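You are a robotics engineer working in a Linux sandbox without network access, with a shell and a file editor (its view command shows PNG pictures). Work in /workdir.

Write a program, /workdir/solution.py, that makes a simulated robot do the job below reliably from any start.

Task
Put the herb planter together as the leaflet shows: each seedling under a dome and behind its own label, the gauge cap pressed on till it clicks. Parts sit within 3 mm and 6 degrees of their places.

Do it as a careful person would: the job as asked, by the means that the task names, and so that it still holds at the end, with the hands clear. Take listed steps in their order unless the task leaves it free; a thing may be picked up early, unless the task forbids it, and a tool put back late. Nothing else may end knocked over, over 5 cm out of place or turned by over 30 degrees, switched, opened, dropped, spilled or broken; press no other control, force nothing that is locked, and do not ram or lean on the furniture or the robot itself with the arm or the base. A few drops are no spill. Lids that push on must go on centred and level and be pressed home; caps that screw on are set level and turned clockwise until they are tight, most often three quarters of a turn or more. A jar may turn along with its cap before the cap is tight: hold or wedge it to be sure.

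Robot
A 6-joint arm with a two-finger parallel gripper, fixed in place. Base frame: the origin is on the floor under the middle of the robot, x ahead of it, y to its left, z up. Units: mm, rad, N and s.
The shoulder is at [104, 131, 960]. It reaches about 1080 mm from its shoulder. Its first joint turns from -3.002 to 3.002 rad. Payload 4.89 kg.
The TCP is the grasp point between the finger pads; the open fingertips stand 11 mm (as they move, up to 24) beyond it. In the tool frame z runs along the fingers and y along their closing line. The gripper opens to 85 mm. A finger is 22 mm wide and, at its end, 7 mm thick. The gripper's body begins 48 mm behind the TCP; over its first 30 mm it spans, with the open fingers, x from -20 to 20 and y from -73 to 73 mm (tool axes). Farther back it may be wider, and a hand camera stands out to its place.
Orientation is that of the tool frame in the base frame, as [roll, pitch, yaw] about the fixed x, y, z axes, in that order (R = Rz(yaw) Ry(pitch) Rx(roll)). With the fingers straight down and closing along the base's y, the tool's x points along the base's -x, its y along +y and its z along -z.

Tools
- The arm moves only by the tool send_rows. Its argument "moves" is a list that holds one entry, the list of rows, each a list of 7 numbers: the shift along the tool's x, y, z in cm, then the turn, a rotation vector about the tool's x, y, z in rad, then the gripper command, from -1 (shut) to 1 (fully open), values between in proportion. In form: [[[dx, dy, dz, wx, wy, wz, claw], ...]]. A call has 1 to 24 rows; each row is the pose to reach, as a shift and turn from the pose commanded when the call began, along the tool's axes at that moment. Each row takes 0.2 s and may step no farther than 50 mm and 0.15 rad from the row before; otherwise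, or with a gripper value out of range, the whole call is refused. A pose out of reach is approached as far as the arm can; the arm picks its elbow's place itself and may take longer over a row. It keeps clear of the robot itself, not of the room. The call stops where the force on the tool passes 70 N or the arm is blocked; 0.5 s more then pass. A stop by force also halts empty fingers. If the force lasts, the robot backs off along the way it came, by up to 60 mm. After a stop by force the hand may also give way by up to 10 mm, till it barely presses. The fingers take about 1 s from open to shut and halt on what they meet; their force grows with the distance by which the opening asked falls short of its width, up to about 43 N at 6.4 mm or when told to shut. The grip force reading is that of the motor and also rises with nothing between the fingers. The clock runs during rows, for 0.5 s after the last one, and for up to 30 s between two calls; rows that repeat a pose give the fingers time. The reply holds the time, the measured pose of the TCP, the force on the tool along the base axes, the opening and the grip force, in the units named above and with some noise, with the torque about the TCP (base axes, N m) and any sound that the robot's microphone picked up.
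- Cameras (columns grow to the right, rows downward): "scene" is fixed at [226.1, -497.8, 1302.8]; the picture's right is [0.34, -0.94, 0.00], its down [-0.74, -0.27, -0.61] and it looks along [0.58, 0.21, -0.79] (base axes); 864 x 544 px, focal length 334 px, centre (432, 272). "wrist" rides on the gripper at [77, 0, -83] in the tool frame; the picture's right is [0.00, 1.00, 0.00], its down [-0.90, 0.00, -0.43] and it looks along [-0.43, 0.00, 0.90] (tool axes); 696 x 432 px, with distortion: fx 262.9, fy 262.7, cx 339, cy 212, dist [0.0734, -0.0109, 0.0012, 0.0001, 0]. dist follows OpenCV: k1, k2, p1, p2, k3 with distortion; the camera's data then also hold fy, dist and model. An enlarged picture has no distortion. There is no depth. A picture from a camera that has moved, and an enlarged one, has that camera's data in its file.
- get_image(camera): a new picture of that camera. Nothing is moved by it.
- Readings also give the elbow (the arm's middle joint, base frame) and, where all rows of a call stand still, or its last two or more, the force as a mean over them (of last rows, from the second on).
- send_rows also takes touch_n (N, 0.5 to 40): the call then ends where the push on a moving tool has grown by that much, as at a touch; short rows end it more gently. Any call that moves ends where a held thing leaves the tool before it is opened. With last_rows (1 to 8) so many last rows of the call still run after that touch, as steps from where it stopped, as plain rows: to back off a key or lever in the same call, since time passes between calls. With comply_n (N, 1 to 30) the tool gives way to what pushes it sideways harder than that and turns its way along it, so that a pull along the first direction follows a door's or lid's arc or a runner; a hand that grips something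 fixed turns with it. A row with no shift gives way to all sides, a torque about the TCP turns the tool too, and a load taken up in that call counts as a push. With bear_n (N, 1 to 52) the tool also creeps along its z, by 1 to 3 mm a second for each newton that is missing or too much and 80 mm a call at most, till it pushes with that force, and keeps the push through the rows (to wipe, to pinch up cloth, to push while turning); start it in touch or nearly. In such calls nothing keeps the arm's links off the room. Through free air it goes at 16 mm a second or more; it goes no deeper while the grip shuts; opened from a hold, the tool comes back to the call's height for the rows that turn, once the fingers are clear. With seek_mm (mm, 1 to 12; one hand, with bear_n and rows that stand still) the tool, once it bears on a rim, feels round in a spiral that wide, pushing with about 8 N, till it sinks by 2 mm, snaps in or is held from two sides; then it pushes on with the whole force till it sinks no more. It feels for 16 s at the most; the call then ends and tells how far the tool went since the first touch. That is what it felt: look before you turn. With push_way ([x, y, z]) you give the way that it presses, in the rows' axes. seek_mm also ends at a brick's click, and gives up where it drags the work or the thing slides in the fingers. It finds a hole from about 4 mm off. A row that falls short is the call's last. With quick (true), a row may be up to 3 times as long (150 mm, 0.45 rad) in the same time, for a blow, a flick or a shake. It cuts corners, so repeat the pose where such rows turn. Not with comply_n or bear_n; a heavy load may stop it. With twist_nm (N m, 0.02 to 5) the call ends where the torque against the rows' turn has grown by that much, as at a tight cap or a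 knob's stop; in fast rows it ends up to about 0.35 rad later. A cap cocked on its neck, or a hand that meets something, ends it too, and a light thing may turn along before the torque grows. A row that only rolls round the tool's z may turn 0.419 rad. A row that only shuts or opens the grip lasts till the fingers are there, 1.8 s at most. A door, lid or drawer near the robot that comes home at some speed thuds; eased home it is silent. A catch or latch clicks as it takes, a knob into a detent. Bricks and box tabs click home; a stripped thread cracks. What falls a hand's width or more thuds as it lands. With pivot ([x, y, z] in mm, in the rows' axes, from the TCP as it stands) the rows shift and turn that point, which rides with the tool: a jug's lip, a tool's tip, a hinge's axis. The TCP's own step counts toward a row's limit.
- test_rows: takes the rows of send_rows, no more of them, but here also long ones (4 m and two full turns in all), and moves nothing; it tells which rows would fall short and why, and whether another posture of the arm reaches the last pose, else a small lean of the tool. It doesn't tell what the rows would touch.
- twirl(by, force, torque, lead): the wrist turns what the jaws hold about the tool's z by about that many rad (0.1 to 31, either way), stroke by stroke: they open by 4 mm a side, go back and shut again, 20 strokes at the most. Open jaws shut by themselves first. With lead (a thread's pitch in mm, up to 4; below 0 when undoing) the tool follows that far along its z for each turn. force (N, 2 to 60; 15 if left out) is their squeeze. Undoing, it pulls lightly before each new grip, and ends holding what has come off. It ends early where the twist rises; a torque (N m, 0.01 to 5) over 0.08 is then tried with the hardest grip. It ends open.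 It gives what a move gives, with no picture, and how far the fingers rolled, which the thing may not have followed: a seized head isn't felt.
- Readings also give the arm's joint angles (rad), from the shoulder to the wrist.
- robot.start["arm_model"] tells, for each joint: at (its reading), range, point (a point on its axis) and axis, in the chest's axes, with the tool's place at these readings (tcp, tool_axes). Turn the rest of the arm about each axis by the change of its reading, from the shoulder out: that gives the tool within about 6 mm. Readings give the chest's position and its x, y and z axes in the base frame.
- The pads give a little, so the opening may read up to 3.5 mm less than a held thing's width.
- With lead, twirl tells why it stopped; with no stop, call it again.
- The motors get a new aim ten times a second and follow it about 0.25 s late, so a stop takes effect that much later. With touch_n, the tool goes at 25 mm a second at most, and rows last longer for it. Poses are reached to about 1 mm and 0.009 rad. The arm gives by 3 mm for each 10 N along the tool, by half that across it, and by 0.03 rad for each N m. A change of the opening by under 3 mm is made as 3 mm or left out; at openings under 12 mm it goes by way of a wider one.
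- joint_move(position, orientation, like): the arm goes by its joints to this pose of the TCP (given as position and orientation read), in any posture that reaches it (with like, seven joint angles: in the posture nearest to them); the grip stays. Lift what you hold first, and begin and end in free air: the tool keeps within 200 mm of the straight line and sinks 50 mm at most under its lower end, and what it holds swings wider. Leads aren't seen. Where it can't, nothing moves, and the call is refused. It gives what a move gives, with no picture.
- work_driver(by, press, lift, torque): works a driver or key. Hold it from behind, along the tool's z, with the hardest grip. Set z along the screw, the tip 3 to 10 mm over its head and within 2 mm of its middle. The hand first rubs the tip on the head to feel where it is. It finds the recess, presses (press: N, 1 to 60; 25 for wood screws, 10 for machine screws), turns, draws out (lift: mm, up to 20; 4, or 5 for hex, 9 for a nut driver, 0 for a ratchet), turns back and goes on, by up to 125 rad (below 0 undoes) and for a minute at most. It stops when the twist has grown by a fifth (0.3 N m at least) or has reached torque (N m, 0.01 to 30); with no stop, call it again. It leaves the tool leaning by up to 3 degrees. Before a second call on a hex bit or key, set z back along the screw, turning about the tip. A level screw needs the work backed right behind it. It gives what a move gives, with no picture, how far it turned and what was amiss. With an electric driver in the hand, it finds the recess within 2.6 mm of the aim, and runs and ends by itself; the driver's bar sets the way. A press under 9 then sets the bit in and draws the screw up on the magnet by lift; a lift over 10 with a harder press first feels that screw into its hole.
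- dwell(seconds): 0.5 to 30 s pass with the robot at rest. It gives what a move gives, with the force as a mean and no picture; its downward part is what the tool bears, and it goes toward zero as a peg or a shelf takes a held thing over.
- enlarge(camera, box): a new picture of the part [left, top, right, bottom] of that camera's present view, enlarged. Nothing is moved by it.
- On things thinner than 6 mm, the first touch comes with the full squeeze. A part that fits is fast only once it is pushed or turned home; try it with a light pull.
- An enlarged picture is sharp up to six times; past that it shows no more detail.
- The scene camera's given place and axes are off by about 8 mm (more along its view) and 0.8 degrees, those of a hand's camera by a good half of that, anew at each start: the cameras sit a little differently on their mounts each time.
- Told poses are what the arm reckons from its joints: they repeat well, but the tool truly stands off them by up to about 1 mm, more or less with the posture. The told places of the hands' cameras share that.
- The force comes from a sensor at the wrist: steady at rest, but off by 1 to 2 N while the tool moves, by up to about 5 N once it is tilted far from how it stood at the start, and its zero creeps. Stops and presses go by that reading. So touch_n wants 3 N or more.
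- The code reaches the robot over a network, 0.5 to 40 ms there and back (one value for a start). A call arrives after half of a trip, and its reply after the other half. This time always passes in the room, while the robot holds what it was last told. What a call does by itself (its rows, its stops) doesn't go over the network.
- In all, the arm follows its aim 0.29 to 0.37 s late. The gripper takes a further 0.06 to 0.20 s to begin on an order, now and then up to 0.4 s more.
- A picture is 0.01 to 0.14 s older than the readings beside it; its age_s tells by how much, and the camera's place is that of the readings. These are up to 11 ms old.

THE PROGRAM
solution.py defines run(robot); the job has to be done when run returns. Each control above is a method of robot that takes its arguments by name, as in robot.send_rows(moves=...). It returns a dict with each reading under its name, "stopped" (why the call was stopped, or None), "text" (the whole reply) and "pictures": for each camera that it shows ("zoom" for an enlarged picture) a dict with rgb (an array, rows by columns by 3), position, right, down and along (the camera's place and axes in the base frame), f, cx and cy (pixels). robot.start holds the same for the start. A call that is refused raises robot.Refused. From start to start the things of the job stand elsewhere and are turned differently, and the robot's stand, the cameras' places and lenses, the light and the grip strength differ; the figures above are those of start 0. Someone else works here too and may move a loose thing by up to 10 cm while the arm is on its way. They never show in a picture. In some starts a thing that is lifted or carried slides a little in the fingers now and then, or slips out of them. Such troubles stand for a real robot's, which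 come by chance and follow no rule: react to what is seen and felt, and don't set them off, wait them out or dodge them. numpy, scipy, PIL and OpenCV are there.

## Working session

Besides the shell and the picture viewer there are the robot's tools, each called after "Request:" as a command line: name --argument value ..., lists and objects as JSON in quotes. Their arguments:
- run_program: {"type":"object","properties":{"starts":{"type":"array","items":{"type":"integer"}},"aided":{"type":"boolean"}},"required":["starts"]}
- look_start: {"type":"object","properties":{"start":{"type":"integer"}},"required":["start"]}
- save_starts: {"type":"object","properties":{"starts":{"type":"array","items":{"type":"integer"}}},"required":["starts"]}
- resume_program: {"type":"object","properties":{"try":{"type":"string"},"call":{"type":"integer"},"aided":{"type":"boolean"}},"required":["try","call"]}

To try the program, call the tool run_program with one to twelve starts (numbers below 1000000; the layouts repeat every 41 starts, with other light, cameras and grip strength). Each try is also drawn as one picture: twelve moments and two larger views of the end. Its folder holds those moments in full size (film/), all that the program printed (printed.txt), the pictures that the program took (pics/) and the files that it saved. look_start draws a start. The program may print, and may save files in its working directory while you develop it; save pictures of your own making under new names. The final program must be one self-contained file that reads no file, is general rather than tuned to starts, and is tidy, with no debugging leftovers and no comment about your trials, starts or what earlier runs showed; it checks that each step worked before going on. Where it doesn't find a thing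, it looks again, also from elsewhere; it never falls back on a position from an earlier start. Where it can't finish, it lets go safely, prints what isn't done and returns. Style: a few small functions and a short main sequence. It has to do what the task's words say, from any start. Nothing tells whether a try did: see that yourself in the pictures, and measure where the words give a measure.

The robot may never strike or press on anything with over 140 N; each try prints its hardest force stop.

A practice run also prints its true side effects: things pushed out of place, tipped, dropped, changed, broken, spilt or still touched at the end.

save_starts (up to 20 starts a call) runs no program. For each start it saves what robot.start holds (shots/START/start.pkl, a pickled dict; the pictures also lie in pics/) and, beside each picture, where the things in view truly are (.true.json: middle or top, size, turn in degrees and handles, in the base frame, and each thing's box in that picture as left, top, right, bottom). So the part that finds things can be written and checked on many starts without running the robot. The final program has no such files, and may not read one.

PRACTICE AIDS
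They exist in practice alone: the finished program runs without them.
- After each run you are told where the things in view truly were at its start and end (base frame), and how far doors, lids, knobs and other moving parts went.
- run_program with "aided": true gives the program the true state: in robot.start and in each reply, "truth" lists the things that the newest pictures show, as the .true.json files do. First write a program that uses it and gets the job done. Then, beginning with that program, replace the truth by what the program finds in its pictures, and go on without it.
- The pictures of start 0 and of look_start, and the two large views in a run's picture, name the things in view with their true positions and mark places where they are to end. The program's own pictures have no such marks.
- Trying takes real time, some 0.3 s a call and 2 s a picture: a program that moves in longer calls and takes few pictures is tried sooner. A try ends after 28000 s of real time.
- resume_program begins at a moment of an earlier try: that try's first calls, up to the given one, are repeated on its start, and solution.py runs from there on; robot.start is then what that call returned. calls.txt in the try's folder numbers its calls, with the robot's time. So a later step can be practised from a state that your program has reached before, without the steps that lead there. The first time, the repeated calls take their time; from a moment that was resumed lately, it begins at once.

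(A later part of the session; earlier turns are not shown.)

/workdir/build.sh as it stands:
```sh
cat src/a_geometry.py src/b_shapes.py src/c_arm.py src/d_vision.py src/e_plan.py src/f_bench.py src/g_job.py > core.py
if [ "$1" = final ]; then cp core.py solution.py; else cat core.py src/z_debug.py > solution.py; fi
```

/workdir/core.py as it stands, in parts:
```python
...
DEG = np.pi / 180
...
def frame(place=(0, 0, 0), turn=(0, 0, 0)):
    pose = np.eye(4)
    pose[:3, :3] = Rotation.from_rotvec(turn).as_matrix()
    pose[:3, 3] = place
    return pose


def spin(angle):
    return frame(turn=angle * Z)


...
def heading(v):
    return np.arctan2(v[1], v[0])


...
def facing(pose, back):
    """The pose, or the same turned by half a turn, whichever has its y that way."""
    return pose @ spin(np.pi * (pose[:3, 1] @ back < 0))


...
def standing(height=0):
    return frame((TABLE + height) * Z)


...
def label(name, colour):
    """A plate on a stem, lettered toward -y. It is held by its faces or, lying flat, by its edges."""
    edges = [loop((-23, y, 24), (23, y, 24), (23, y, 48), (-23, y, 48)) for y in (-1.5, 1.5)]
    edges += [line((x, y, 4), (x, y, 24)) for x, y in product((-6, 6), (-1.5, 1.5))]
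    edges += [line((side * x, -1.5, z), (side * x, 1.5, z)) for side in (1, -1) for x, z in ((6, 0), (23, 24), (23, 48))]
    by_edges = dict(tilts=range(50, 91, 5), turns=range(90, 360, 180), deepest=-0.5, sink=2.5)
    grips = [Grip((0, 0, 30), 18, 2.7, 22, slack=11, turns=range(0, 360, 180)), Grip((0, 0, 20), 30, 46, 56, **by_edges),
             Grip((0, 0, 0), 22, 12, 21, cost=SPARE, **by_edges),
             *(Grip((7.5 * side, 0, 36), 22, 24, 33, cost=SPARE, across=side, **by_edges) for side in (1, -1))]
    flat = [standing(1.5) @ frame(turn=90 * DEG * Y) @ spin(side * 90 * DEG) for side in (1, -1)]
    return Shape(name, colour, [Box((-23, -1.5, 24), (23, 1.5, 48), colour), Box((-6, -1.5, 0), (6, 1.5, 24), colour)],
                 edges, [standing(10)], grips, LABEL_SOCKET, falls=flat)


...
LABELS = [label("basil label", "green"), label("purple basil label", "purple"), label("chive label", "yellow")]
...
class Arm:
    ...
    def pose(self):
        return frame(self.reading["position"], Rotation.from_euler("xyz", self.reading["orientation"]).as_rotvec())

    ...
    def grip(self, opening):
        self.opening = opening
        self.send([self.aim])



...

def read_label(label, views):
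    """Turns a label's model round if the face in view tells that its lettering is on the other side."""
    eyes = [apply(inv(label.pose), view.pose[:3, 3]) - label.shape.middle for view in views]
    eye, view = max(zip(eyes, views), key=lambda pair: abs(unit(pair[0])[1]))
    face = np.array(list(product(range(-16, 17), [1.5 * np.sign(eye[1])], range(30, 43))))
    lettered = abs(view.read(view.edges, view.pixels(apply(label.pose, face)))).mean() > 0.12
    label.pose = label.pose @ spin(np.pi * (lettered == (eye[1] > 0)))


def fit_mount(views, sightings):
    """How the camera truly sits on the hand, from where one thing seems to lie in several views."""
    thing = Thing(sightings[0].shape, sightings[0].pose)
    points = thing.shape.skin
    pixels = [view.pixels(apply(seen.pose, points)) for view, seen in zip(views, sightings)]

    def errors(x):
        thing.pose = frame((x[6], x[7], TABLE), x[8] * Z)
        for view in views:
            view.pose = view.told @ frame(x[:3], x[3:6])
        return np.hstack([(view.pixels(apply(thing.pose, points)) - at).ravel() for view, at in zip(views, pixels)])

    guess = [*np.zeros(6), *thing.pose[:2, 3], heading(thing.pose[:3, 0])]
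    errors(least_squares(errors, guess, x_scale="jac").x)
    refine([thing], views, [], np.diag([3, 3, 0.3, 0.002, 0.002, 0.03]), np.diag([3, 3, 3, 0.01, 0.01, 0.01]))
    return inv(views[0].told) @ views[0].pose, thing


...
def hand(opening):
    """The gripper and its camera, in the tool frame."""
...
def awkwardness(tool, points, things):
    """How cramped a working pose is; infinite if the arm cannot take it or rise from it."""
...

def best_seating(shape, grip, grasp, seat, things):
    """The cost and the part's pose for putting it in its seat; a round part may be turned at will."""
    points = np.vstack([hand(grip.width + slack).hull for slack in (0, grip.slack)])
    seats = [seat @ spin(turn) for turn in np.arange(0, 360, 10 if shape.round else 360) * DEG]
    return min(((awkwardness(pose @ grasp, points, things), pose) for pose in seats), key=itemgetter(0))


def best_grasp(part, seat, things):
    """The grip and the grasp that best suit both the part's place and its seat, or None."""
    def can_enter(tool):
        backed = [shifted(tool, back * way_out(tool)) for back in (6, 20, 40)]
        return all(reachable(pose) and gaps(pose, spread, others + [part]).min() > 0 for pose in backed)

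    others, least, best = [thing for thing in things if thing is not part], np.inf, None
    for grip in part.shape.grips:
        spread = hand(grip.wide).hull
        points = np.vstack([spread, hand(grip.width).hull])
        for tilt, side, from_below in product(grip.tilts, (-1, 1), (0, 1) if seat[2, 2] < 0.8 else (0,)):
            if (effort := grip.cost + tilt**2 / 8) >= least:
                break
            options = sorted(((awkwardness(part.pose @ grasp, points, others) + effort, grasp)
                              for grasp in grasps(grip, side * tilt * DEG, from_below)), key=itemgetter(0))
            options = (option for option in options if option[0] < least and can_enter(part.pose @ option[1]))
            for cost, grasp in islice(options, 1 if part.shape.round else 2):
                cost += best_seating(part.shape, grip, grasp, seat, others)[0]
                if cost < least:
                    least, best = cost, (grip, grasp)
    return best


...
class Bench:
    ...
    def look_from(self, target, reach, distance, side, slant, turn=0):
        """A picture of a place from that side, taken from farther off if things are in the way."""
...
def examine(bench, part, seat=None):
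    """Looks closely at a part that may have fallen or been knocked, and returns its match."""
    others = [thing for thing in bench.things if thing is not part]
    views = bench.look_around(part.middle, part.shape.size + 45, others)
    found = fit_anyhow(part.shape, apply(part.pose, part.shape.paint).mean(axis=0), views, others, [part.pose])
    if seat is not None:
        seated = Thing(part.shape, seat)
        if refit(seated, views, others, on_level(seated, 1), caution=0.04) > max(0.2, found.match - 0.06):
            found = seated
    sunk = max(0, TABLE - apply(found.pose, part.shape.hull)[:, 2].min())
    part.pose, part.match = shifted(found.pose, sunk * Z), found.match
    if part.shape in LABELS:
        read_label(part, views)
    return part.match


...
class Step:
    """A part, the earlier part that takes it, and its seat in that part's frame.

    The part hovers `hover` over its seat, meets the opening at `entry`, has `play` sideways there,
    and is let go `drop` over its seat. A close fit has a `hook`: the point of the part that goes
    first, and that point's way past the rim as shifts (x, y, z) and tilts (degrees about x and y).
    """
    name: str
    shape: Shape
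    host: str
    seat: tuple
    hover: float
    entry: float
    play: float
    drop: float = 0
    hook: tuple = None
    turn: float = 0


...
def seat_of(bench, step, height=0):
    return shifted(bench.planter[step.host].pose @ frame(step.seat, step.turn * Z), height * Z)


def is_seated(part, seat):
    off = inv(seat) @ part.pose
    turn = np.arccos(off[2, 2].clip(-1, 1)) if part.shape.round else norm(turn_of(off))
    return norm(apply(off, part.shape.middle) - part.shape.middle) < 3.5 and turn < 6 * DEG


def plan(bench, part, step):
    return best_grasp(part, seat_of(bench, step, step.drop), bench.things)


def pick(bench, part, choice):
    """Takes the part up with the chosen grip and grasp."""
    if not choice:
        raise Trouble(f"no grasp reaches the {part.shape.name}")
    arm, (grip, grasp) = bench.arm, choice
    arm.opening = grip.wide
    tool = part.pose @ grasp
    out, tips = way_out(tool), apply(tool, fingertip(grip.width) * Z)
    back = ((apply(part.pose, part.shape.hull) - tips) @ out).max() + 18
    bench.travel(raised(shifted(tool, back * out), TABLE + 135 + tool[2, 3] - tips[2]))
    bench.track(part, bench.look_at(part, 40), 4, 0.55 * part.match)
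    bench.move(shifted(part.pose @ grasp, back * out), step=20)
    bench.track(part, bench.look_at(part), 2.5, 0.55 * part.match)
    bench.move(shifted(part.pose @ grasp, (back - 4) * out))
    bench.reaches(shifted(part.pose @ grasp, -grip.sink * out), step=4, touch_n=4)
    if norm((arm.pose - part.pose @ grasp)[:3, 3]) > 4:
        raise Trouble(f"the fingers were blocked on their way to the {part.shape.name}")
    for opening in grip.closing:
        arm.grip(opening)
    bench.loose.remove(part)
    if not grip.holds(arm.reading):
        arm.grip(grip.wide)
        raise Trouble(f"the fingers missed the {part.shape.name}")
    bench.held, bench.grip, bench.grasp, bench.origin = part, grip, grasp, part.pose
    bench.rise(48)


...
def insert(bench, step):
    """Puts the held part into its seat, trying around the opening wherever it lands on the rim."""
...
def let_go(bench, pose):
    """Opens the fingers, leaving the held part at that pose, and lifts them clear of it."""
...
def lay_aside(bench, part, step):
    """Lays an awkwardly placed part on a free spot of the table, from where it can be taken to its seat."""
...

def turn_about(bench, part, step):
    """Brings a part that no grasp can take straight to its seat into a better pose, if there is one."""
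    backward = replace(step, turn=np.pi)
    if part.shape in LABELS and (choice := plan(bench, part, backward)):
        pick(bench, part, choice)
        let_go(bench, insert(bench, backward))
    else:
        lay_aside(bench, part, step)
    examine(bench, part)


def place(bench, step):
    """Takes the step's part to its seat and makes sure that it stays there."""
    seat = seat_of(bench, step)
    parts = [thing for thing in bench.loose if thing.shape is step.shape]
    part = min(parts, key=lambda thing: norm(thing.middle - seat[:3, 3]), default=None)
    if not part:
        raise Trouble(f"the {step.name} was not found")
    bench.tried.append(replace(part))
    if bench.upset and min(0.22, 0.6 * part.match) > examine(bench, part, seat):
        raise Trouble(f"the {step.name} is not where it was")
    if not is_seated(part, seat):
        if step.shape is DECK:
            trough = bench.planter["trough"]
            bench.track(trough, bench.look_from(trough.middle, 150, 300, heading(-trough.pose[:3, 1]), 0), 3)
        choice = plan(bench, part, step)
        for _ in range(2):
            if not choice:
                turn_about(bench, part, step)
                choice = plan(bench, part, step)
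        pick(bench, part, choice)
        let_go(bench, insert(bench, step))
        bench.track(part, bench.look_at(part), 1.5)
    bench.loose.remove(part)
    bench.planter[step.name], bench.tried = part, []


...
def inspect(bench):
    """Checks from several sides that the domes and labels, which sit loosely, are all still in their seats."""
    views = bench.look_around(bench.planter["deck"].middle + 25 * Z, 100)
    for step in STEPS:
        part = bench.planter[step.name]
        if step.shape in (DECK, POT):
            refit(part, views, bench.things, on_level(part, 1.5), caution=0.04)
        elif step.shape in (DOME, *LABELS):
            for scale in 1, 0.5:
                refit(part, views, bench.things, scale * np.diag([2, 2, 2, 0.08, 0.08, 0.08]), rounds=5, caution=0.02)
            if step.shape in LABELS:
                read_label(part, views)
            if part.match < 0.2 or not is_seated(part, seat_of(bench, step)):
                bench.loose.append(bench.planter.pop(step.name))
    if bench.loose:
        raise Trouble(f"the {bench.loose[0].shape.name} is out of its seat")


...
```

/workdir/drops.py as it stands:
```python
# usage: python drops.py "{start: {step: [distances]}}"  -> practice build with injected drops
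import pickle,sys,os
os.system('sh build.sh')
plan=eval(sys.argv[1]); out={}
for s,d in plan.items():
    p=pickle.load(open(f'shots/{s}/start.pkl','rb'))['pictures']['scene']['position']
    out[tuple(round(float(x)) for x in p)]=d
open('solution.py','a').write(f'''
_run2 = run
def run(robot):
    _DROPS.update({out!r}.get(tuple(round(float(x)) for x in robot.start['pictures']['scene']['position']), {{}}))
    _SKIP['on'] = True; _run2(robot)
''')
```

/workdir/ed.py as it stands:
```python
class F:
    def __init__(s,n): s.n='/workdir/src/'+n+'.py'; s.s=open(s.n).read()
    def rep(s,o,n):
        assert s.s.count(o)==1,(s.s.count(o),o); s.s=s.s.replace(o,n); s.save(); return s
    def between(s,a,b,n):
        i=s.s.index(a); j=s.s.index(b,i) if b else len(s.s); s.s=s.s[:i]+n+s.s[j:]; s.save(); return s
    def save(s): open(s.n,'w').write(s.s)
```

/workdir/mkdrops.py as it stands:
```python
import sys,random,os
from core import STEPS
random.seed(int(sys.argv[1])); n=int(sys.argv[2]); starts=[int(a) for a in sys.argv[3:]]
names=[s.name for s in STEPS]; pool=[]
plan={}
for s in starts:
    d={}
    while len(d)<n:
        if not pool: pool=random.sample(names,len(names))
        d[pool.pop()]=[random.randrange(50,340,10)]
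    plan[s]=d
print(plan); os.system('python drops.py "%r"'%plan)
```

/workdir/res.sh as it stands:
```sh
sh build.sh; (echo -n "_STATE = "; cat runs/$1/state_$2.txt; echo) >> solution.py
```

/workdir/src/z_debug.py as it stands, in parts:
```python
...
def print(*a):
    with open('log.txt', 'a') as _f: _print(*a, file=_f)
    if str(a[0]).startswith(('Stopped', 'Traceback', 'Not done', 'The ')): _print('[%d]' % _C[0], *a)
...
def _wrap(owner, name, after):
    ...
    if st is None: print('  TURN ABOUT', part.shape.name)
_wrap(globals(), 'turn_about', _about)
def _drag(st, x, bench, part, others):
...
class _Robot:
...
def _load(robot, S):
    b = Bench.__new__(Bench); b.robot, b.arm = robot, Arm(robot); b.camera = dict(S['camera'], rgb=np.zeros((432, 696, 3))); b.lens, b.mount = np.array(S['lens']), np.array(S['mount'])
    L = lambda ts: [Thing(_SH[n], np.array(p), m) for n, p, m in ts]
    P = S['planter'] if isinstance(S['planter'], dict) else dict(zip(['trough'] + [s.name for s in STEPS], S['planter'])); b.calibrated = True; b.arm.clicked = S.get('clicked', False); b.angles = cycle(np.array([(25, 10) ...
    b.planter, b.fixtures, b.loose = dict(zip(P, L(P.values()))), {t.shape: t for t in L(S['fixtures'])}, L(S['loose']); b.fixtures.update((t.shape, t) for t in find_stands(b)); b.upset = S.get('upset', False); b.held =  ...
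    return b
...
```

View /workdir/tmp/s.png

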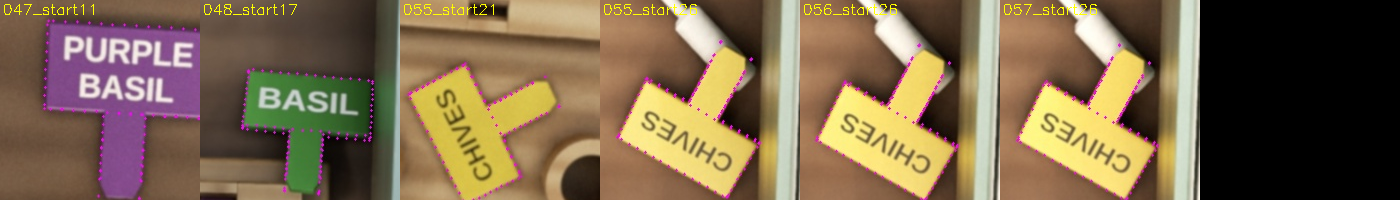

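```bash
cd /workdir && cat exp.sh; cat > tmp/e1.py <<'E'
def run(robot):
    b = _load(_Robot(robot), _STATE); t = b.planter['purple basil label']; back = heading(b.planter['trough'].pose[:3, 1]); ims = []
    for aside, slant in (50, 40), (-50, 40), (0, 25):
        try: v = b.look_from(t.middle, 60, 260, back + aside * DEG, slant * DEG); ims.append(cv2.resize(v.image.clip(0, 255).astype(np.uint8), (600, 400)))
        except Trouble as e: print('Stopped', e)
    cv2.imwrite('back.jpg', np.hstack(ims)[..., ::-1])
E
sh exp.sh 055_start26 904 tmp/e1.py
```

```text
sh res.sh $1 $2; cat $3 >> solution.py
```

Request:
resume_program --try "055_start26" --call 904

```text
start 26: the program ran to its end; ended at 1744 s after 10 calls; force stops 0; side effects: none; picture: runs/058_start26/film.png
truly, at the start (base frame, mm): planter deck middle [594.0, -280.0, 750.0], turned -141.0 degrees; planter pot middle [942.0, -54.0, 769.0], turned 142.0 degrees; basil seedling middle [957.0, -237.0, 791.0], turned -136.0 degrees; basil label middle [458.0, -692.0, 774.0], turned -156.0 degrees; seedling dome middle [508.0, -514.0, 777.0], turned -117.0 degrees; planter pot middle [831.0, -71.0, 769.0], turned 23.0 degrees; purple basil seedling middle [906.0, -287.0, 791.0], turned -136.0 degrees; purple basil label middle [595.0, -631.0, 774.0], turned -156.0 degrees; seedling dome middle [460.0, -580.0, 777.0], turned -133.0 degrees; planter pot middle [882.0, -172.0, 769.0], turned -42.0 degrees; chive seedling middle [1009.0, -186.0, 794.0], turned -136.0 degrees; chive label middle [527.0, -662.0, 774.0], turned -156.0 degrees; seedling dome middle [343.0, -555.0, 777.0], turned 127.0 degrees; gauge tube middle [586.0, -697.0, 794.0], turned -156.0 degrees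; gauge float middle [513.0, -729.0, 803.0], turned -156.0 degrees; gauge cap middle [414.0, -452.0, 767.0], turned -141.0 degrees
truly, at the end (base frame, mm): planter deck middle [703.0, -392.0, 808.0], turned -135.0 degrees; planter pot middle [684.0, -429.0, 786.0], turned 149.0 degrees; basil seedling middle [788.0, -328.0, 807.0], turned -175.0 degrees; basil label middle [751.0, -293.0, 828.0], turned -135.0 degrees; seedling dome middle [787.0, -328.0, 844.0], turned -93.0 degrees; planter pot middle [736.0, -380.0, 786.0], turned 33.0 degrees; purple basil seedling middle [737.0, -380.0, 807.0], turned -142.0 degrees; purple basil label middle [701.0, -343.0, 828.0], turned -135.0 degrees; seedling dome middle [737.0, -380.0, 844.0], turned -98.0 degrees; planter pot middle [787.0, -328.0, 786.0], turned -23.0 degrees; chive seedling middle [1163.0, -240.0, 756.0], turned -154.0 degrees; chive label middle [577.0, -508.0, 748.0], turned 16.0 degrees; seedling dome middle [570.0, -609.0, 770.0], turned -177.0 degrees; gauge tube middle [638.0, -478.0, 790.0], turned -135.0 degrees; gauge float middle [528.0, -489.0, 746.0], turned -90.0 degrees; gauge cap middle [637.0, -478.0, 853.0], turned -122.0 degrees
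```

View /workdir/runs/058_start26/back.jpg

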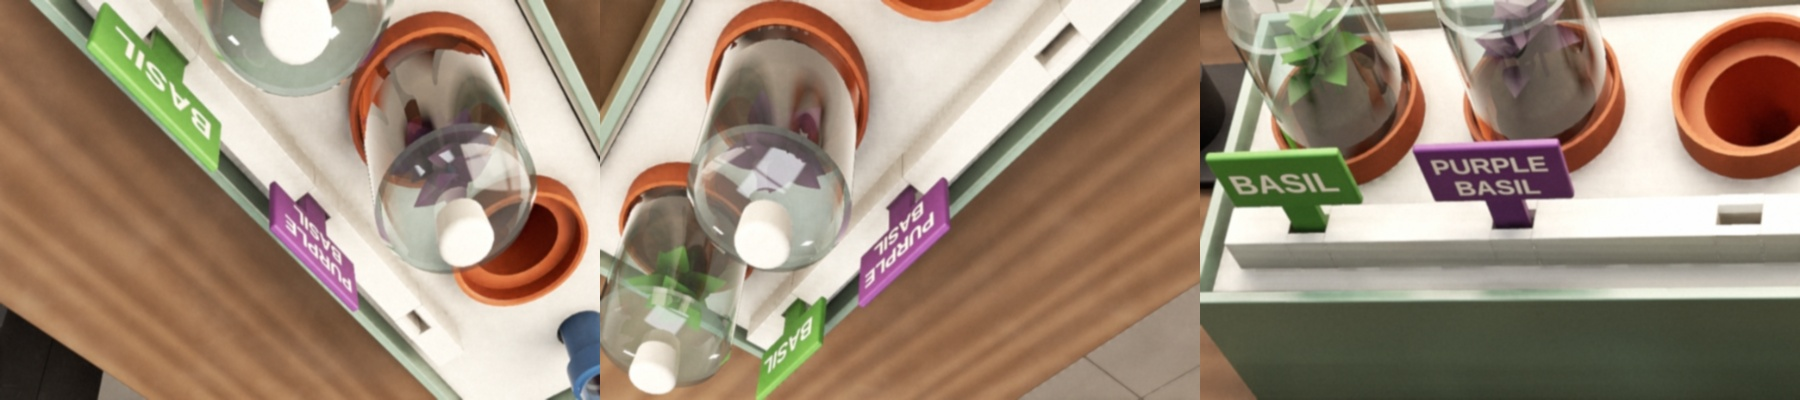

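```bash
cd /workdir && python - <<'E'
from ed import F
F('d_vision').between('def read_label','def fit_mount','')
f=F('f_bench')
f.rep('''    if part.shape in LABELS:
        read_label(part, views)
''','')
b=F('b_shapes')
b.rep('''A plate on a stem, lettered toward -y.''','''A plate on a stem, lettered on both faces.''')
b.rep('''    flat = [standing(1.5) @ frame(turn=90 * DEG * Y) @ spin(side * 90 * DEG) for side in (1, -1)]
''','').rep('LABEL_SOCKET, falls=flat)','LABEL_SOCKET, falls=[standing(1.5) @ frame(turn=90 * DEG * Y) @ spin(90 * DEG)])')
e=F('e_plan')
e.between('def best_seating','def best_grasp','''def best_seating(shape, grip, grasp, seat, things):
    """The cost and the part's pose for putting it in its seat. A round part may be turned at will, a label if need be."""
    points = np.vstack([hand(grip.width + slack).hull for slack in (0, grip.slack)])
    turns = dict.fromkeys(range(0, 360, 10), 0) if shape.round else {0: 0, 180: 400} if shape in LABELS else {0: 0}
    seats = [(cost, seat @ spin(turn * DEG)) for turn, cost in turns.items()]
    return min(((cost + awkwardness(pose @ grasp, points, things), pose) for cost, pose in seats), key=itemgetter(0))


''')
g=F('g_job')
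g.rep('''    hook: tuple = None
    turn: float = 0
''','''    hook: tuple = None
''').rep('frame(step.seat, step.turn * Z), height * Z)','frame(step.seat), height * Z)')
g.rep('''    off = inv(seat) @ part.pose
''','''    off = inv(seat) @ (facing(part.pose, seat[:3, 1]) if part.shape in LABELS else part.pose)
''')
g.between('def turn_about','def place(','')
g.between('''        choice = plan(bench, part, step)
        for _ in range(2):''','''        pick(bench, part, choice)
        let_go(bench, insert(bench, step))''','''        choice = plan(bench, part, step)
        if not choice:
            lay_aside(bench, part, step)
            examine(bench, part)
            choice = plan(bench, part, step)
''')
g.rep('''            if step.shape in LABELS:
                read_label(part, views)
''','')
F('z_debug').rep("_wrap(globals(), 'turn_about', _about)","_wrap(globals(), 'lay_aside', _about)")
E
sed -i 's/random.randrange(50,340,10)/random.randrange(40,150,10)/' mkdrops.py; sh build.sh; (python hard.py 0 > tmp/o0 2>&1 & python hard.py 1 > tmp/o1 2>&1; wait); cat tmp/o0 tmp/o1 | sort; python -m pyflakes core.py
```

```text
 0 046_start4 right pot 132  [-392.  309.   28.] the fingertips cannot get to a part [] 6s
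 1 048_start13 deck 129  [  1. -85.  45.] ok ['g14/45/-44'] 1s
 2 048_start15 deck 38  [ -50. -144.   10.] ok ['g35/0/0'] 0s
 3 048_start17 basil label 671  [174.  29.  14.] the fingertips cannot get to a part [] 3s
 4 048_start9 middle dome 720  [-31.  13.  69.] no grasp reaches the dome [] 39s
 5 053_start61 deck 38  [ -33. -143.   10.] ok ['g35/15/0', 'g14/0/-0'] 2s
 6 054_start69 right pot 247  [-247.  252.   29.] ok ['g52/45/0'] 1s
 7 055_start18 left dome 512 B [210. -55.  37.] ok ['g15/0/0'] 1s
 8 055_start19 right pot 198  [-408.  212.   21.] ok ['g52/34/5', 'g52/57/0'] 7s
 9 055_start21 chive label 732  [318.  52.  10.] ok ['g46/31/-1'] 0s
10 055_start26 chive seedling 303  [-433.  218.   17.] the fingertips cannot get to a part [] 2s
11 055_start26 gauge float 473  [201.  -6.   6.] ok ['g3/16/5', 'g10/50/0'] 20s
12 055_start26 right dome 705 B [239.  57.  32.] ok ['g47/32/31', 'g15/60/-0'] 8s
13 055_start26 chive label 904  [173.  -7.   7.] no grasp reaches the chive label [] 3s
14 055_start29 deck 81 B [  0. -15.  49.] ok ['g14/40/40'] 1s
15 056_start26 chive label 904  [173.  -7.   7.] no grasp reaches the chive label [] 3s
16 057_start26 chive label 904  [173.  -7.   7.] no grasp reaches the chive label [] 3s
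python3.13: No module named pyflakes
```

```bash
cd /workdir && cp -r src tmp/src_v10 && python mkdrops.py 2 5 1 2 4 5 6 7 10 12 14
```

```text
{1: {'right dome': [120], 'middle dome': [110], 'gauge tube': [120], 'basil label': [80], 'chive seedling': [40]}, 2: {'deck': [40], 'gauge float': [90], 'right pot': [110], 'gauge cap': [90], 'basil seedling': [100]}, 4: {'left dome': [100], 'middle pot': [120], 'purple basil seedling': [60], 'purple basil label': [120], 'chive label': [60]}, 5: {'left pot': [110], 'purple basil label': [130], 'left dome': [90], 'right pot': [90], 'chive seedling': [60]}, 6: {'chive label': [100], 'basil seedling': [110], 'right dome': [140], 'gauge cap': [120], 'gauge float': [70]}, 7: {'middle dome': [110], 'basil label': [80], 'purple basil seedling': [110], 'middle pot': [120], 'deck': [120]}, 10: {'gauge tube': [90], 'deck': [120], 'left dome': [120], 'basil seedling': [120], 'chive seedling': [120]}, 12: {'left pot': [140], 'right dome': [130], 'middle pot': [130], 'right pot': [100], 'middle dome': [80]}, 14: {'basil label': [70], 'gauge float': [110], 'gauge cap': [120], 'purple basil seedling': [90], 'gauge tube': [140]}}
```

Request:
run_program --starts '[69,62,56,1,2,4,5,6,7,10,12,14]' --aided true

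```text
start 69: the program ran to its end; ended at 1004 s after 523 calls; force stops 0; side effects: none; picture: runs/059_start69/film.png
truly, at the start (base frame, mm): planter deck middle [580.0, -228.0, 750.0], turned -142.0 degrees; planter pot middle [751.0, -60.0, 769.0], turned 92.0 degrees; basil seedling middle [895.0, -125.0, 791.0], turned -143.0 degrees; basil label middle [441.0, -622.0, 774.0], turned -138.0 degrees; seedling dome middle [514.0, -459.0, 777.0], turned -132.0 degrees; planter pot middle [1060.0, -333.0, 769.0], turned -126.0 degrees; purple basil seedling middle [837.0, -168.0, 791.0], turned -143.0 degrees; purple basil label middle [552.0, -521.0, 774.0], turned -138.0 degrees; seedling dome middle [460.0, -512.0, 777.0], turned -150.0 degrees; planter pot middle [832.0, -376.0, 769.0], turned -44.0 degrees; chive seedling middle [953.0, -82.0, 794.0], turned -143.0 degrees; chive label middle [497.0, -571.0, 774.0], turned -138.0 degrees; seedling dome middle [352.0, -458.0, 777.0], turned -169.0 degrees; gauge tube middle [564.0, -586.0, 794.0], turned -138.0 degrees; gauge float middle [505.0, -640.0, 803.0], turned -138.0 degrees; gauge cap middle [436.0, -425.0, 752.0], turned 177.0 degrees
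truly, at the end (base frame, mm): planter deck middle [703.0, -322.0, 808.0], turned -135.0 degrees; planter pot middle [735.0, -310.0, 786.0], turned 103.0 degrees; basil seedling middle [786.0, -259.0, 807.0], turned -148.0 degrees; basil label middle [750.0, -223.0, 828.0], turned 45.0 degrees; seedling dome middle [786.0, -259.0, 844.0], turned -93.0 degrees; planter pot middle [685.0, -361.0, 786.0], turned -112.0 degrees; purple basil seedling middle [735.0, -310.0, 807.0], turned -172.0 degrees; purple basil label middle [699.0, -274.0, 828.0], turned -135.0 degrees; seedling dome middle [734.0, -309.0, 844.0], turned -118.0 degrees; planter pot middle [786.0, -258.0, 786.0], turned -19.0 degrees; chive seedling middle [685.0, -362.0, 810.0], turned -180.0 degrees; chive label middle [649.0, -323.0, 828.0], turned -135.0 degrees; seedling dome middle [684.0, -362.0, 844.0], turned -145.0 degrees; gauge tube middle [638.0, -407.0, 790.0], turned -151.0 degrees; gauge float middle [638.0, -408.0, 804.0], turned -113.0 degrees; gauge cap middle [449.0, -430.0, 752.0], turned -26.0 degrees
[229] Stopped short, as the gauge cap slipped out of the fingers.
[282] Stopped short, as the gauge tube is not where it was.
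[334] Stopped short, as the gauge tube is not where it was.
[342] Stopped: SKIP gauge cap
[523] The planter is put together.

start 62: the program ran to its end; ended at 647 s after 368 calls; force stops 0; side effects: none; picture: runs/059_start62/film.png
truly, at the start (base frame, mm): planter deck middle [631.0, -261.0, 750.0], turned -129.0 degrees; planter pot middle [1062.0, -340.0, 769.0], turned -132.0 degrees; basil seedling middle [1000.0, -123.0, 791.0], turned -130.0 degrees; basil label middle [466.0, -639.0, 774.0], turned -139.0 degrees; seedling dome middle [517.0, -462.0, 777.0], turned -130.0 degrees; planter pot middle [876.0, -30.0, 769.0], turned -178.0 degrees; purple basil seedling middle [954.0, -178.0, 791.0], turned -130.0 degrees; purple basil label middle [578.0, -540.0, 774.0], turned -139.0 degrees; seedling dome middle [439.0, -495.0, 777.0], turned -114.0 degrees; planter pot middle [763.0, -97.0, 769.0], turned -123.0 degrees; chive seedling middle [1046.0, -67.0, 794.0], turned -130.0 degrees; chive label middle [522.0, -590.0, 774.0], turned -139.0 degrees; seedling dome middle [360.0, -559.0, 777.0], turned -115.0 degrees; gauge tube middle [589.0, -605.0, 794.0], turned -139.0 degrees; gauge float middle [529.0, -658.0, 803.0], turned -139.0 degrees; gauge cap middle [417.0, -403.0, 752.0], turned 147.0 degrees
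truly, at the end (base frame, mm): planter deck middle [738.0, -356.0, 808.0], turned -135.0 degrees; planter pot middle [771.0, -343.0, 786.0], turned -97.0 degrees; basil seedling middle [822.0, -292.0, 807.0], turned 178.0 degrees; basil label middle [785.0, -256.0, 828.0], turned -135.0 degrees; seedling dome middle [823.0, -292.0, 844.0], turned -106.0 degrees; planter pot middle [720.0, -393.0, 786.0], turned 107.0 degrees; purple basil seedling middle [770.0, -344.0, 807.0], turned -147.0 degrees; purple basil label middle [735.0, -307.0, 828.0], turned -135.0 degrees; seedling dome middle [771.0, -343.0, 844.0], turned -89.0 degrees; planter pot middle [822.0, -292.0, 786.0], turned -98.0 degrees; chive seedling middle [720.0, -394.0, 810.0], turned -162.0 degrees; chive label middle [684.0, -357.0, 828.0], turned -135.0 degrees; seedling dome middle [720.0, -393.0, 844.0], turned -91.0 degrees; gauge tube middle [674.0, -442.0, 791.0], turned -116.0 degrees; gauge float middle [672.0, -440.0, 804.0], turned -123.0 degrees; gauge cap middle [670.0, -438.0, 853.0], turned 140.0 degrees
[368] The planter is put together.

start 56: the program ran to its end; ended at 666 s after 376 calls; force stops 0; side effects: none; picture: runs/059_start56/film.png
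truly, at the start (base frame, mm): planter deck middle [637.0, -253.0, 750.0], turned 42.0 degrees; planter pot middle [937.0, 24.0, 769.0], turned -123.0 degrees; basil seedling middle [1001.0, -209.0, 791.0], turned -140.0 degrees; basil label middle [464.0, -703.0, 774.0], turned -127.0 degrees; seedling dome middle [516.0, -511.0, 777.0], turned -170.0 degrees; planter pot middle [878.0, -175.0, 769.0], turned 35.0 degrees; purple basil seedling middle [946.0, -256.0, 791.0], turned -140.0 degrees; purple basil label middle [553.0, -582.0, 774.0], turned -127.0 degrees; seedling dome middle [412.0, -515.0, 777.0], turned -139.0 degrees; planter pot middle [816.0, -88.0, 769.0], turned 4.0 degrees; chive seedling middle [1056.0, -163.0, 794.0], turned -140.0 degrees; chive label middle [509.0, -642.0, 774.0], turned -127.0 degrees; seedling dome middle [349.0, -559.0, 777.0], turned -123.0 degrees; gauge tube middle [577.0, -644.0, 794.0], turned -127.0 degrees; gauge float middle [530.0, -708.0, 803.0], turned -127.0 degrees; gauge cap middle [457.0, -423.0, 752.0], turned 2.0 degrees
truly, at the end (base frame, mm): planter deck middle [703.0, -391.0, 808.0], turned -135.0 degrees; planter pot middle [685.0, -429.0, 786.0], turned 177.0 degrees; basil seedling middle [788.0, -327.0, 807.0], turned 171.0 degrees; basil label middle [751.0, -291.0, 828.0], turned -136.0 degrees; seedling dome middle [787.0, -328.0, 844.0], turned -145.0 degrees; planter pot middle [787.0, -328.0, 786.0], turned 50.0 degrees; purple basil seedling middle [735.0, -378.0, 807.0], turned -160.0 degrees; purple basil label middle [700.0, -342.0, 828.0], turned -135.0 degrees; seedling dome middle [734.0, -379.0, 844.0], turned -103.0 degrees; planter pot middle [734.0, -378.0, 786.0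], turned -56.0 degrees; chive seedling middle [684.0, -430.0, 810.0], turned -163.0 degrees; chive label middle [650.0, -393.0, 828.0], turned -135.0 degrees; seedling dome middle [684.0, -430.0, 844.0], turned -87.0 degrees; gauge tube middle [638.0, -478.0, 790.0], turned -139.0 degrees; gauge float middle [638.0, -477.0, 804.0], turned -104.0 degrees; gauge cap middle [638.0, -478.0, 853.0], turned 180.0 degrees
[376] The planter is put together.

start 1: the simulator could not run this start; take another

start 2: the simulator could not run this start; take another

start 4: the program ran to its end; ended at 1484 s after 755 calls; force stops 0; side effects: none; picture: runs/059_start4/film.png
truly, at the start (base frame, mm): planter deck middle [529.0, -287.0, 750.0], turned -139.0 degrees; planter pot middle [1036.0, -342.0, 769.0], turned -106.0 degrees; basil seedling middle [901.0, -206.0, 791.0], turned -136.0 degrees; basil label middle [393.0, -712.0, 774.0], turned -129.0 degrees; seedling dome middle [428.0, -504.0, 777.0], turned -110.0 degrees; planter pot middle [653.0, -117.0, 769.0], turned -12.0 degrees; purple basil seedling middle [850.0, -257.0, 791.0], turned -136.0 degrees; purple basil label middle [487.0, -595.0, 774.0], turned -129.0 degrees; seedling dome middle [360.0, -563.0, 777.0], turned -137.0 degrees; planter pot middle [729.0, -181.0, 769.0], turned -136.0 degrees; chive seedling middle [953.0, -156.0, 794.0], turned -136.0 degrees; chive label middle [440.0, -653.0, 774.0], turned -129.0 degrees; seedling dome middle [261.0, -579.0, 777.0], turned -130.0 degrees; gauge tube middle [509.0, -657.0, 794.0], turned -129.0 degrees; gauge float middle [459.0, -720.0, 803.0], turned -129.0 degrees; gauge cap middle [315.0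, -424.0, 767.0], turned -127.0 degrees
truly, at the end (base frame, mm): planter deck middle [633.0, -393.0, 808.0], turned -135.0 degrees; planter pot middle [614.0, -430.0, 786.0], turned -171.0 degrees; basil seedling middle [718.0, -328.0, 807.0], turned -150.0 degrees; basil label middle [680.0, -293.0, 828.0], turned -135.0 degrees; seedling dome middle [718.0, -329.0, 844.0], turned -63.0 degrees; planter pot middle [665.0, -381.0, 786.0], turned -7.0 degrees; purple basil seedling middle [665.0, -381.0, 807.0], turned -149.0 degrees; purple basil label middle [630.0, -344.0, 828.0], turned -135.0 degrees; seedling dome middle [665.0, -380.0, 844.0], turned -109.0 degrees; planter pot middle [717.0, -329.0, 786.0], turned -108.0 degrees; chive seedling middle [614.0, -431.0, 810.0], turned -159.0 degrees; chive label middle [437.0, -650.0, 774.0], turned -129.0 degrees; seedling dome middle [614.0, -431.0, 844.0], turned -89.0 degrees; gauge tube middle [567.0, -479.0, 790.0], turned -109.0 degrees; gauge float middle [566.0, -478.0, 804.0], turned -118.0 degrees; gauge cap middle [567.0, -478.0, 853.0], turned -61.0 degrees
[89] Stopped short, as the pot slipped out of the fingers.
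[232] Stopped short, as the purple basil seedling is not seen in the fingers.
[444] Stopped short, as the dome slipped out of the fingers.
[625] Stopped short, as the purple basil label slipped out of the fingers.
[701] Stopped short, as the chive label slipped out of the fingers.
[747] Stopped short, as no grasp reaches the chive label.
[748] Stopped short, as a place cannot be looked at.
[749] Stopped short, as a place cannot be looked at.
[750] Stopped: SKIP chive label
[750] Stopped short, as a place cannot be looked at.
[751] Stopped short, as a place cannot be looked at.
[752] Stopped short, as a place cannot be looked at.
[753] Stopped short, as a place cannot be looked at.
[754] Stopped short, as a place cannot be looked at.
[755] The planter is put together.

start 5: the program ran to its end; ended at 1529 s after 790 calls; force stops 0; side effects: none; picture: runs/059_start5/film.png
truly, at the start (base frame, mm): planter deck middle [623.0, -183.0, 750.0], turned -134.0 degrees; planter pot middle [965.0, 35.0, 769.0], turned 110.0 degrees; basil seedling middle [1005.0, -96.0, 791.0], turned -116.0 degrees; basil label middle [480.0, -609.0, 774.0], turned -131.0 degrees; seedling dome middle [565.0, -402.0, 777.0], turned -138.0 degrees; planter pot middle [863.0, -63.0, 769.0], turned -59.0 degrees; purple basil seedling middle [974.0, -161.0, 791.0], turned -116.0 degrees; purple basil label middle [578.0, -495.0, 774.0], turned -131.0 degrees; seedling dome middle [482.0, -453.0, 777.0], turned -159.0 degrees; planter pot middle [899.0, -291.0, 769.0], turned -145.0 degrees; chive seedling middle [1036.0, -31.0, 794.0], turned -116.0 degrees; chive label middle [529.0, -552.0, 774.0], turned -131.0 degrees; seedling dome middle [354.0, -468.0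, 777.0], turned -133.0 degrees; gauge tube middle [597.0, -558.0, 794.0], turned -131.0 degrees; gauge float middle [545.0, -619.0, 803.0], turned -131.0 degrees; gauge cap middle [513.0, -344.0, 767.0], turned -149.0 degrees
truly, at the end (base frame, mm): planter deck middle [738.0, -286.0, 808.0], turned -135.0 degrees; planter pot middle [719.0, -326.0, 786.0], turned 28.0 degrees; basil seedling middle [821.0, -221.0, 807.0], turned -168.0 degrees; basil label middle [784.0, -186.0, 828.0], turned 45.0 degrees; seedling dome middle [821.0, -221.0, 844.0], turned 67.0 degrees; planter pot middle [770.0, -273.0, 786.0], turned -44.0 degrees; purple basil seedling middle [770.0, -272.0, 807.0], turned -130.0 degrees; purple basil label middle [733.0, -237.0, 828.0], turned 45.0 degrees; seedling dome middle [771.0, -273.0, 844.0], turned -132.0 degrees; planter pot middle [821.0, -222.0, 786.0], turned -126.0 degrees; chive seedling middle [719.0, -327.0, 810.0], turned -134.0 degrees; chive label middle [683.0, -288.0, 828.0], turned -135.0 degrees; seedling dome middle [719.0, -326.0, 844.0], turned -98.0 degrees; gauge tube middle [672.0, -373.0, 790.0], turned -73.0 degrees; gauge float middle [672.0, -372.0, 804.0], turned -114.0 degrees; gauge cap middle [672.0, -373.0, 853.0], turned 155.0 degrees
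[67] Stopped short, as the pot slipped out of the fingers.
[171] Stopped short, as the pot slipped out of the fingers.
[321] Stopped short, as the chive seedling is not seen in the fingers.
[506] Stopped short, as the dome slipped out of the fingers.
[686] Stopped short, as the purple basil label slipped out of the fingers.
[790] The planter is put together.

start 6: the simulator could not run this start; take another

start 7: the simulator could not run this start; take another

start 10: the simulator could not run this start; take another

start 12: the simulator could not run this start; take another

start 14: the simulator could not run this start; take another
```

```bash
cd /workdir; ls runs | grep 059; ls runs/059_start1 runs/059_start14 2>/dev/null | head -20; df -h /workdir | tail -1; du -sh runs; sed 's/  */ /g' runs/059_start62/log.txt | grep -v '^ >' | cut -c1-200 | grep -A42 "PLACE gauge tube"
```

```text
059_start1
059_start10
059_start12
059_start14
059_start2
059_start4
059_start5
059_start56
059_start6
059_start62
059_start69
059_start7
runs/059_start1:
pics
printed.txt
solution.py

runs/059_start14:
pics
printed.txt
solution.py
/dev/vda        252G  7.9G   74G  10% /
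6.3G	runs
PLACE gauge tube call 184 t 312.9
 track gauge tube [ 589. -606.2 750. ] moved [-0.2 0.4 0. ] m0.75 #36 ERR [ 0.1 -1.2] 0.0 tilt 0
 track gauge tube [ 588.9 -606.3 750. ] moved [-0.1 -0.1 0. ] m0.78 #37 ERR [ 0.1 -1.3] 0.0 tilt 0
 tilt 0 roll 0.03 w 19.6 f 44.7
 INSERT call 192
 hold foot(tool) [-1.8 -0.7 1.7] turn [ 0.6 -0.9 -0.2] m0.77 w 19.6 #38 ERR [ 1.2 -2.2] -0.8 tilt 1
 track deck [ 738.5 -356.9 798. ] -135.14 moved [-0.8 0.8 0. ] m0.75 #39 ERR [ 0.5 -0.9] -0.0 tilt 0
 in at [ 0.2 0.3 -1.4] seat [ 671.9 -443. 746. ] [0.3, 0.6, 2.6]
 track gauge tube [ 671.5 -442. 746. ] moved [-0.3 1. 0. ] m0.76 #40 ERR [ 0.7 -1. ] -0.0 tilt 0
PLACE gauge float call 203 t 347.0
 track gauge float [ 529.2 -659.3 750. ] moved [-0.2 0.1 0. ] m0.66 #41 ERR [ 0.2 -1.3] 0.0 tilt 0
 track gauge float [ 529. -659.3 750. ] moved [-0.2 0.1 0. ] m0.67 #42 ERR [-0. -1.3] 0.0 tilt 0
 tilt 5 roll -0.07 w 10.7 f 44.0
 INSERT call 211
 hold foot(tool) [-0.4 0.1 0.3] turn [-0. -0.3 -0.1] m0.29 w 10.7 #43 ERR [ 1. -0.9] -0.4 tilt 0
 track gauge tube [ 671.7 -442. 746. ] moved [0.1 0. 0. ] m0.66 #44 ERR [ 0.8 -1. ] -0.0 tilt 0
 [219] stop: row 8: touch as was asked; the commanded [ 673.3 -443.8 865. ] [0.4, 0.5, 0.7] 10.7
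 in at [-0.1 -0.1 -0.2] seat [ 671.7 -442. 751. ] [0.4, 0.5, 0.7]
 track gauge float [ 672.1 -442.6 751. ] moved [ 0.4 -0.6 0. ] m0.76 #45 ERR [ 1.1 -1.6] -0.0 tilt 1
PLACE gauge cap call 222 t 384.6
 track gauge cap [ 435.9 -384.3 753. ] moved [ 0.1 -0. 0. ] m0.48 #46 ERR [ 0.7 -0.8] 19.0 tilt 94
 track gauge cap [ 435.9 -384.5 753. ] moved [ 0. -0.2 0. ] m0.52 #47 ERR [ 0.7 -1. ] 19.0 tilt 94
 tilt -50 roll 0.68 w 20.7 f 43.8
 INSERT call 230
 hold foot(tool) [0.4 0. 1.2] turn [-0.2 -0.5 0.1] m0.51 w 20.4 #48 ERR [ 0.3 -1. ] -0.0 tilt 0
 track gauge tube [ 671.4 -441.5 746. ] moved [-0.3 0.5 0. ] m0.68 #49 ERR [ 0.5 -0.4] -0.0 tilt 0
 [236] stop: row 18: touch as was asked; the commande [ 661.1 -426. 878.8] [0.3, -2.0, -0.8] 20.4
 [239] stop: row 5: touch as was asked; the commanded [ 660.9 -425.8 873. ] [0.2, -2.0, -0.1] 20.4
 in at [0.5 0.3 1.2] seat [ 671.4 -441.5 827. ] [0.2, -2.0, -0.1]
 track gauge cap [ 671.7 -441. 827. ] moved [0.3 0.5 0. ] m0.37 #50 ERR [ 2.7 -3. ] 1.0 tilt 6
 [245] stop: row 12: touch as was asked; the commande [ 671.9 -441.2 906. ] [0.1, 0.3, 1.0] 0.0
 [250] heard: snap
PRESS ok True call 251
PLACE left dome call 251 t 446.8
 track dome [ 517.5 -463. 740. ] moved [-0.1 0.3 0. ] m0.49 #51 ERR [ 0.5 -1. ] 0.0 tilt 0
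 track dome [ 517.7 -463.3 740. ] moved [ 0.2 -0.3 0. ] m0.45 #52 ERR [ 0.7 -1.3] 0.0 tilt 0
 tilt 0 roll 0.05 w 15.2 f 43.7
 INSERT call 259
 hold foot(tool) [ 0.3 -0.8 0.1] turn [0.4 0.1 0. ] m0.39 w 15.2 #53 ERR [ 0.7 -0.9] -0.1 tilt 0
 track pot [ 822.9 -293.9 757. ] moved [ 1.1 -0.4 0. ] m0.60 #54 ERR [ 0. -0.8] -0.0 tilt 0
 [265] stop: row 13: touch as was asked; the commande [ 823.3 -294.1 896. ] [0.2, -0.1, 0.6] 15.2
 in at [ 0.3 -0.2 -0.6] seat [ 822.9 -293.9 807. ] [0.2, -0.1, 0.6]
 track dome [ 823.2 -293.9 807. ] moved [ 0.3 -0.1 0. ] m0.51 #55 ERR [ 0.3 -0.9] -0.0 tilt 0
```

```bash
cd /workdir && sed 's/  */ /g' runs/059_start69/log.txt | grep -v '^ >' | cut -c1-200 | grep -A34 "PLACE gauge cap" | head -40; echo; sed 's/  */ /g' runs/059_start4/log.txt | grep -v '^ >' | cut -c1-200 | grep -A16 "DROP injected chive label"; tail -12 runs/059_start4/calls.txt | cut -c1-150
```

```text
PLACE gauge cap call 221 t 379.8
 track gauge cap [ 440.7 -399.1 753. ] moved [0.1 0.1 0. ] m0.46 #46 ERR [ 0.2 -0.3] 20.0 tilt 94
 track gauge cap [ 440.7 -399. 753. ] moved [0. 0.1 0. ] m0.48 #47 ERR [ 0.2 -0.2] 20.0 tilt 94
 [229] stop: row 5: the held thing left the tool; the [ 433.6 -437.9 821.4] [0.5, 0.1, 0.8] 0.0
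Stopped short, as the gauge cap slipped out of the fingers.
 strays gauge cap call 254 28s [ 447. -385. 752.]/0.06 [ 430. -440. 848.]/0.00 [ 454. -422. 779.]/0.07 [ 449. -389. 850.]/0.00 [ 477. -398. 868.]/0.00 [ 453. -429. 751.]/0.37
 examine gauge cap [ 452.8 -428.9 751.1] m0.37 -> [ 452.8 -428.7 751.8] tilt 94 m0.52 #48 42s ERR [-0.2 -0.7] 21.6 tilt 94
survey 128s mount [5.4 0.4 3.9] [ 4.4 -11.2 -4.7] wb [ 99.2 99.1 101.7]
PLACE gauge cap call 262 t 476.1
 examine gauge cap [ 452.8 -428.7 751.8] m0.52 -> [ 452.8 -428.9 751.8] tilt 94 m0.51 #49 19s ERR [-0.2 -0.9] 21.5 tilt 94
 track gauge cap [ 461.8 -403.4 753.5] moved [0.5 0.3 0. ] m0.51 #50 ERR [ 0.3 -0.6] 21.5 tilt 94
 track gauge cap [ 461.8 -403.5 753.5] moved [-0. -0.1 0. ] m0.53 #51 ERR [ 0.3 -0.7] 21.5 tilt 94
 tilt -75 roll 0.67 w 20.3 f 41.5
 INSERT call 278
 hold foot(tool) [ 2. -0.2 0.8] turn [ 0. -0.6 -0.1] m0.46 w 20.3 #52 ERR [ 0.3 -0.3] -1.0 tilt 1
 track gauge tube [ 633.2 -403.3 746. ] moved [-3.5 4. 0. ] m0.00 #53 FAIL ERR [-4.6 3.6] -0.0 tilt 0
 TROUBLE the gauge tube is not where it was
Stopped short, as the gauge tube is not where it was.
 [287] stop: row 5: touch as was asked; the commanded [ 447.7 -441.4 774. ] [0.5, -0.2, 1.7] 20.3
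survey 43s mount [5.4 0.4 3.9] [ 4.4 -11.2 -4.7] wb [ 99.2 99.1 101.7]
PLACE gauge cap call 314 t 572.1
 examine gauge cap [ 450.5 -429.3 753.2] m0.38 -> [ 450.5 -429.4 751.7] tilt 94 m0.51 #54 24s ERR [-0.5 -0.4] 20.3 tilt 94
 track gauge cap [ 458.8 -403.6 753.3] moved [0.5 0.4 0. ] m0.51 #55 ERR [-0.1 -0. ] 20.3 tilt 94
 track gauge cap [ 458.7 -403.8 753.3] moved [-0.1 -0.2 0. ] m0.55 #56 ERR [-0.2 -0.2] 20.3 tilt 94
 tilt -70 roll 0.64 w 20.9 f 42.2
 INSERT call 330
 hold foot(tool) [ 1.4 -0.3 0.5] turn [0.2 0.3 0.1] m0.52 w 20.9 #57 ERR [-0.1 -0. ] -1.4 tilt 0
 track gauge tube [ 633.3 -403.1 746. ] moved [ 1.2 -0.2 0. ] m0.00 #58 FAIL ERR [-4.6 3.8] -0.0 tilt 0
 TROUBLE the gauge tube is not where it was
Stopped short, as the gauge tube is not where it was.
 [339] stop: row 5: touch as was asked; the commanded [ 448.3 -437.3 773.5] [0.6, 0.1, 1.3] 20.9
Stopped: SKIP gauge cap
survey 46s mount [5.4 0.4 3.9] [ 4.4 -11.2 -4.7] wb [ 99.2 99.1 101.7]
PLACE left dome call 366 t 686.3
 TILTED gauge cap [449.0, -430.0, 752.0] 94 -26.0 [734.0, 771.0]
 examine dome [ 514.2 -459.4 777. ] m0.47 -> [ 513.9 -459.6 777. ] tilt 0 m0.51 #59 26s ERR [-0.1 -0.6] 0.0 tilt 0
 track dome [ 513.9 -459.4 740. ] moved [-0. 0.2 0. ] m0.54 #60 ERR [-0.1 -0.4] 0.0 tilt 0
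 track dome [ 513.9 -459.2 740. ] moved [0.1 0.1 0. ] m0.46 #61 ERR [-0.1 -0.2] 0.0 tilt 0
 tilt 0 roll 0.05 w 15.1 f 41.7
 INSERT call 382

 DROP injected chive label 60 call 700
 TROUBLE the chive label slipped out of the fingers
Stopped short, as the chive label slipped out of the fingers.
 strays chive label call 726 1s 
 examine chive label [ 444. -652.9 774. ] m0.37 -> [ 441.5 -652.8 773.2] tilt 0 m0.59 #110 30s ERR [0.5 1.2] -0.8 tilt 0
survey 87s mount [-2.5 1.4 -8.6] [-15.7 4.7 -6.5] wb [ 99. 99.9 101.1]
PLACE chive label call 734 t 1430.7
 examine chive label [ 441.5 -652.8 773.2] m0.59 -> [ 441.8 -652.6 773. ] tilt 1 m0.60 #111 20s ERR [0.8 1.4] -1.0 tilt 0
 TURN ABOUT chive label
 [746] stop: row 17: touch as was asked; the commande [ 446.1 -648.8 821.6] [2.0, 1.1, 0.8] 0.0
 DRAG chive label ok [ 441.8 -652.6 773. ] -> [ 411.5 -619.3 816.8] [-0. -0. -1.] [2.0, 0.1, 1.8] call 747
Stopped short, as no grasp reaches the chive label.
survey 0s mount [-2.5 1.4 -8.6] [-15.7 4.7 -6.5] wb [ 99. 99.9 101.1]
Stopped short, as a place cannot be looked at.
survey 0s mount [-2.5 1.4 -8.6] [-15.7 4.7 -6.5] wb [ 99. 99.9 101.1]
Stopped short, as a place cannot be looked at.
Stopped: SKIP chive label
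744 1460.3 s send_rows
745 1461.7 s send_rows
746 1465.9 s send_rows
747 1470.8 s send_rows
748 1474.4 s send_rows
749 1475.7 s send_rows
750 1477.0 s send_rows
751 1478.3 s send_rows
752 1479.6 s send_rows
753 1480.9 s send_rows
754 1482.2 s send_rows
755 1483.5 s send_rows
```

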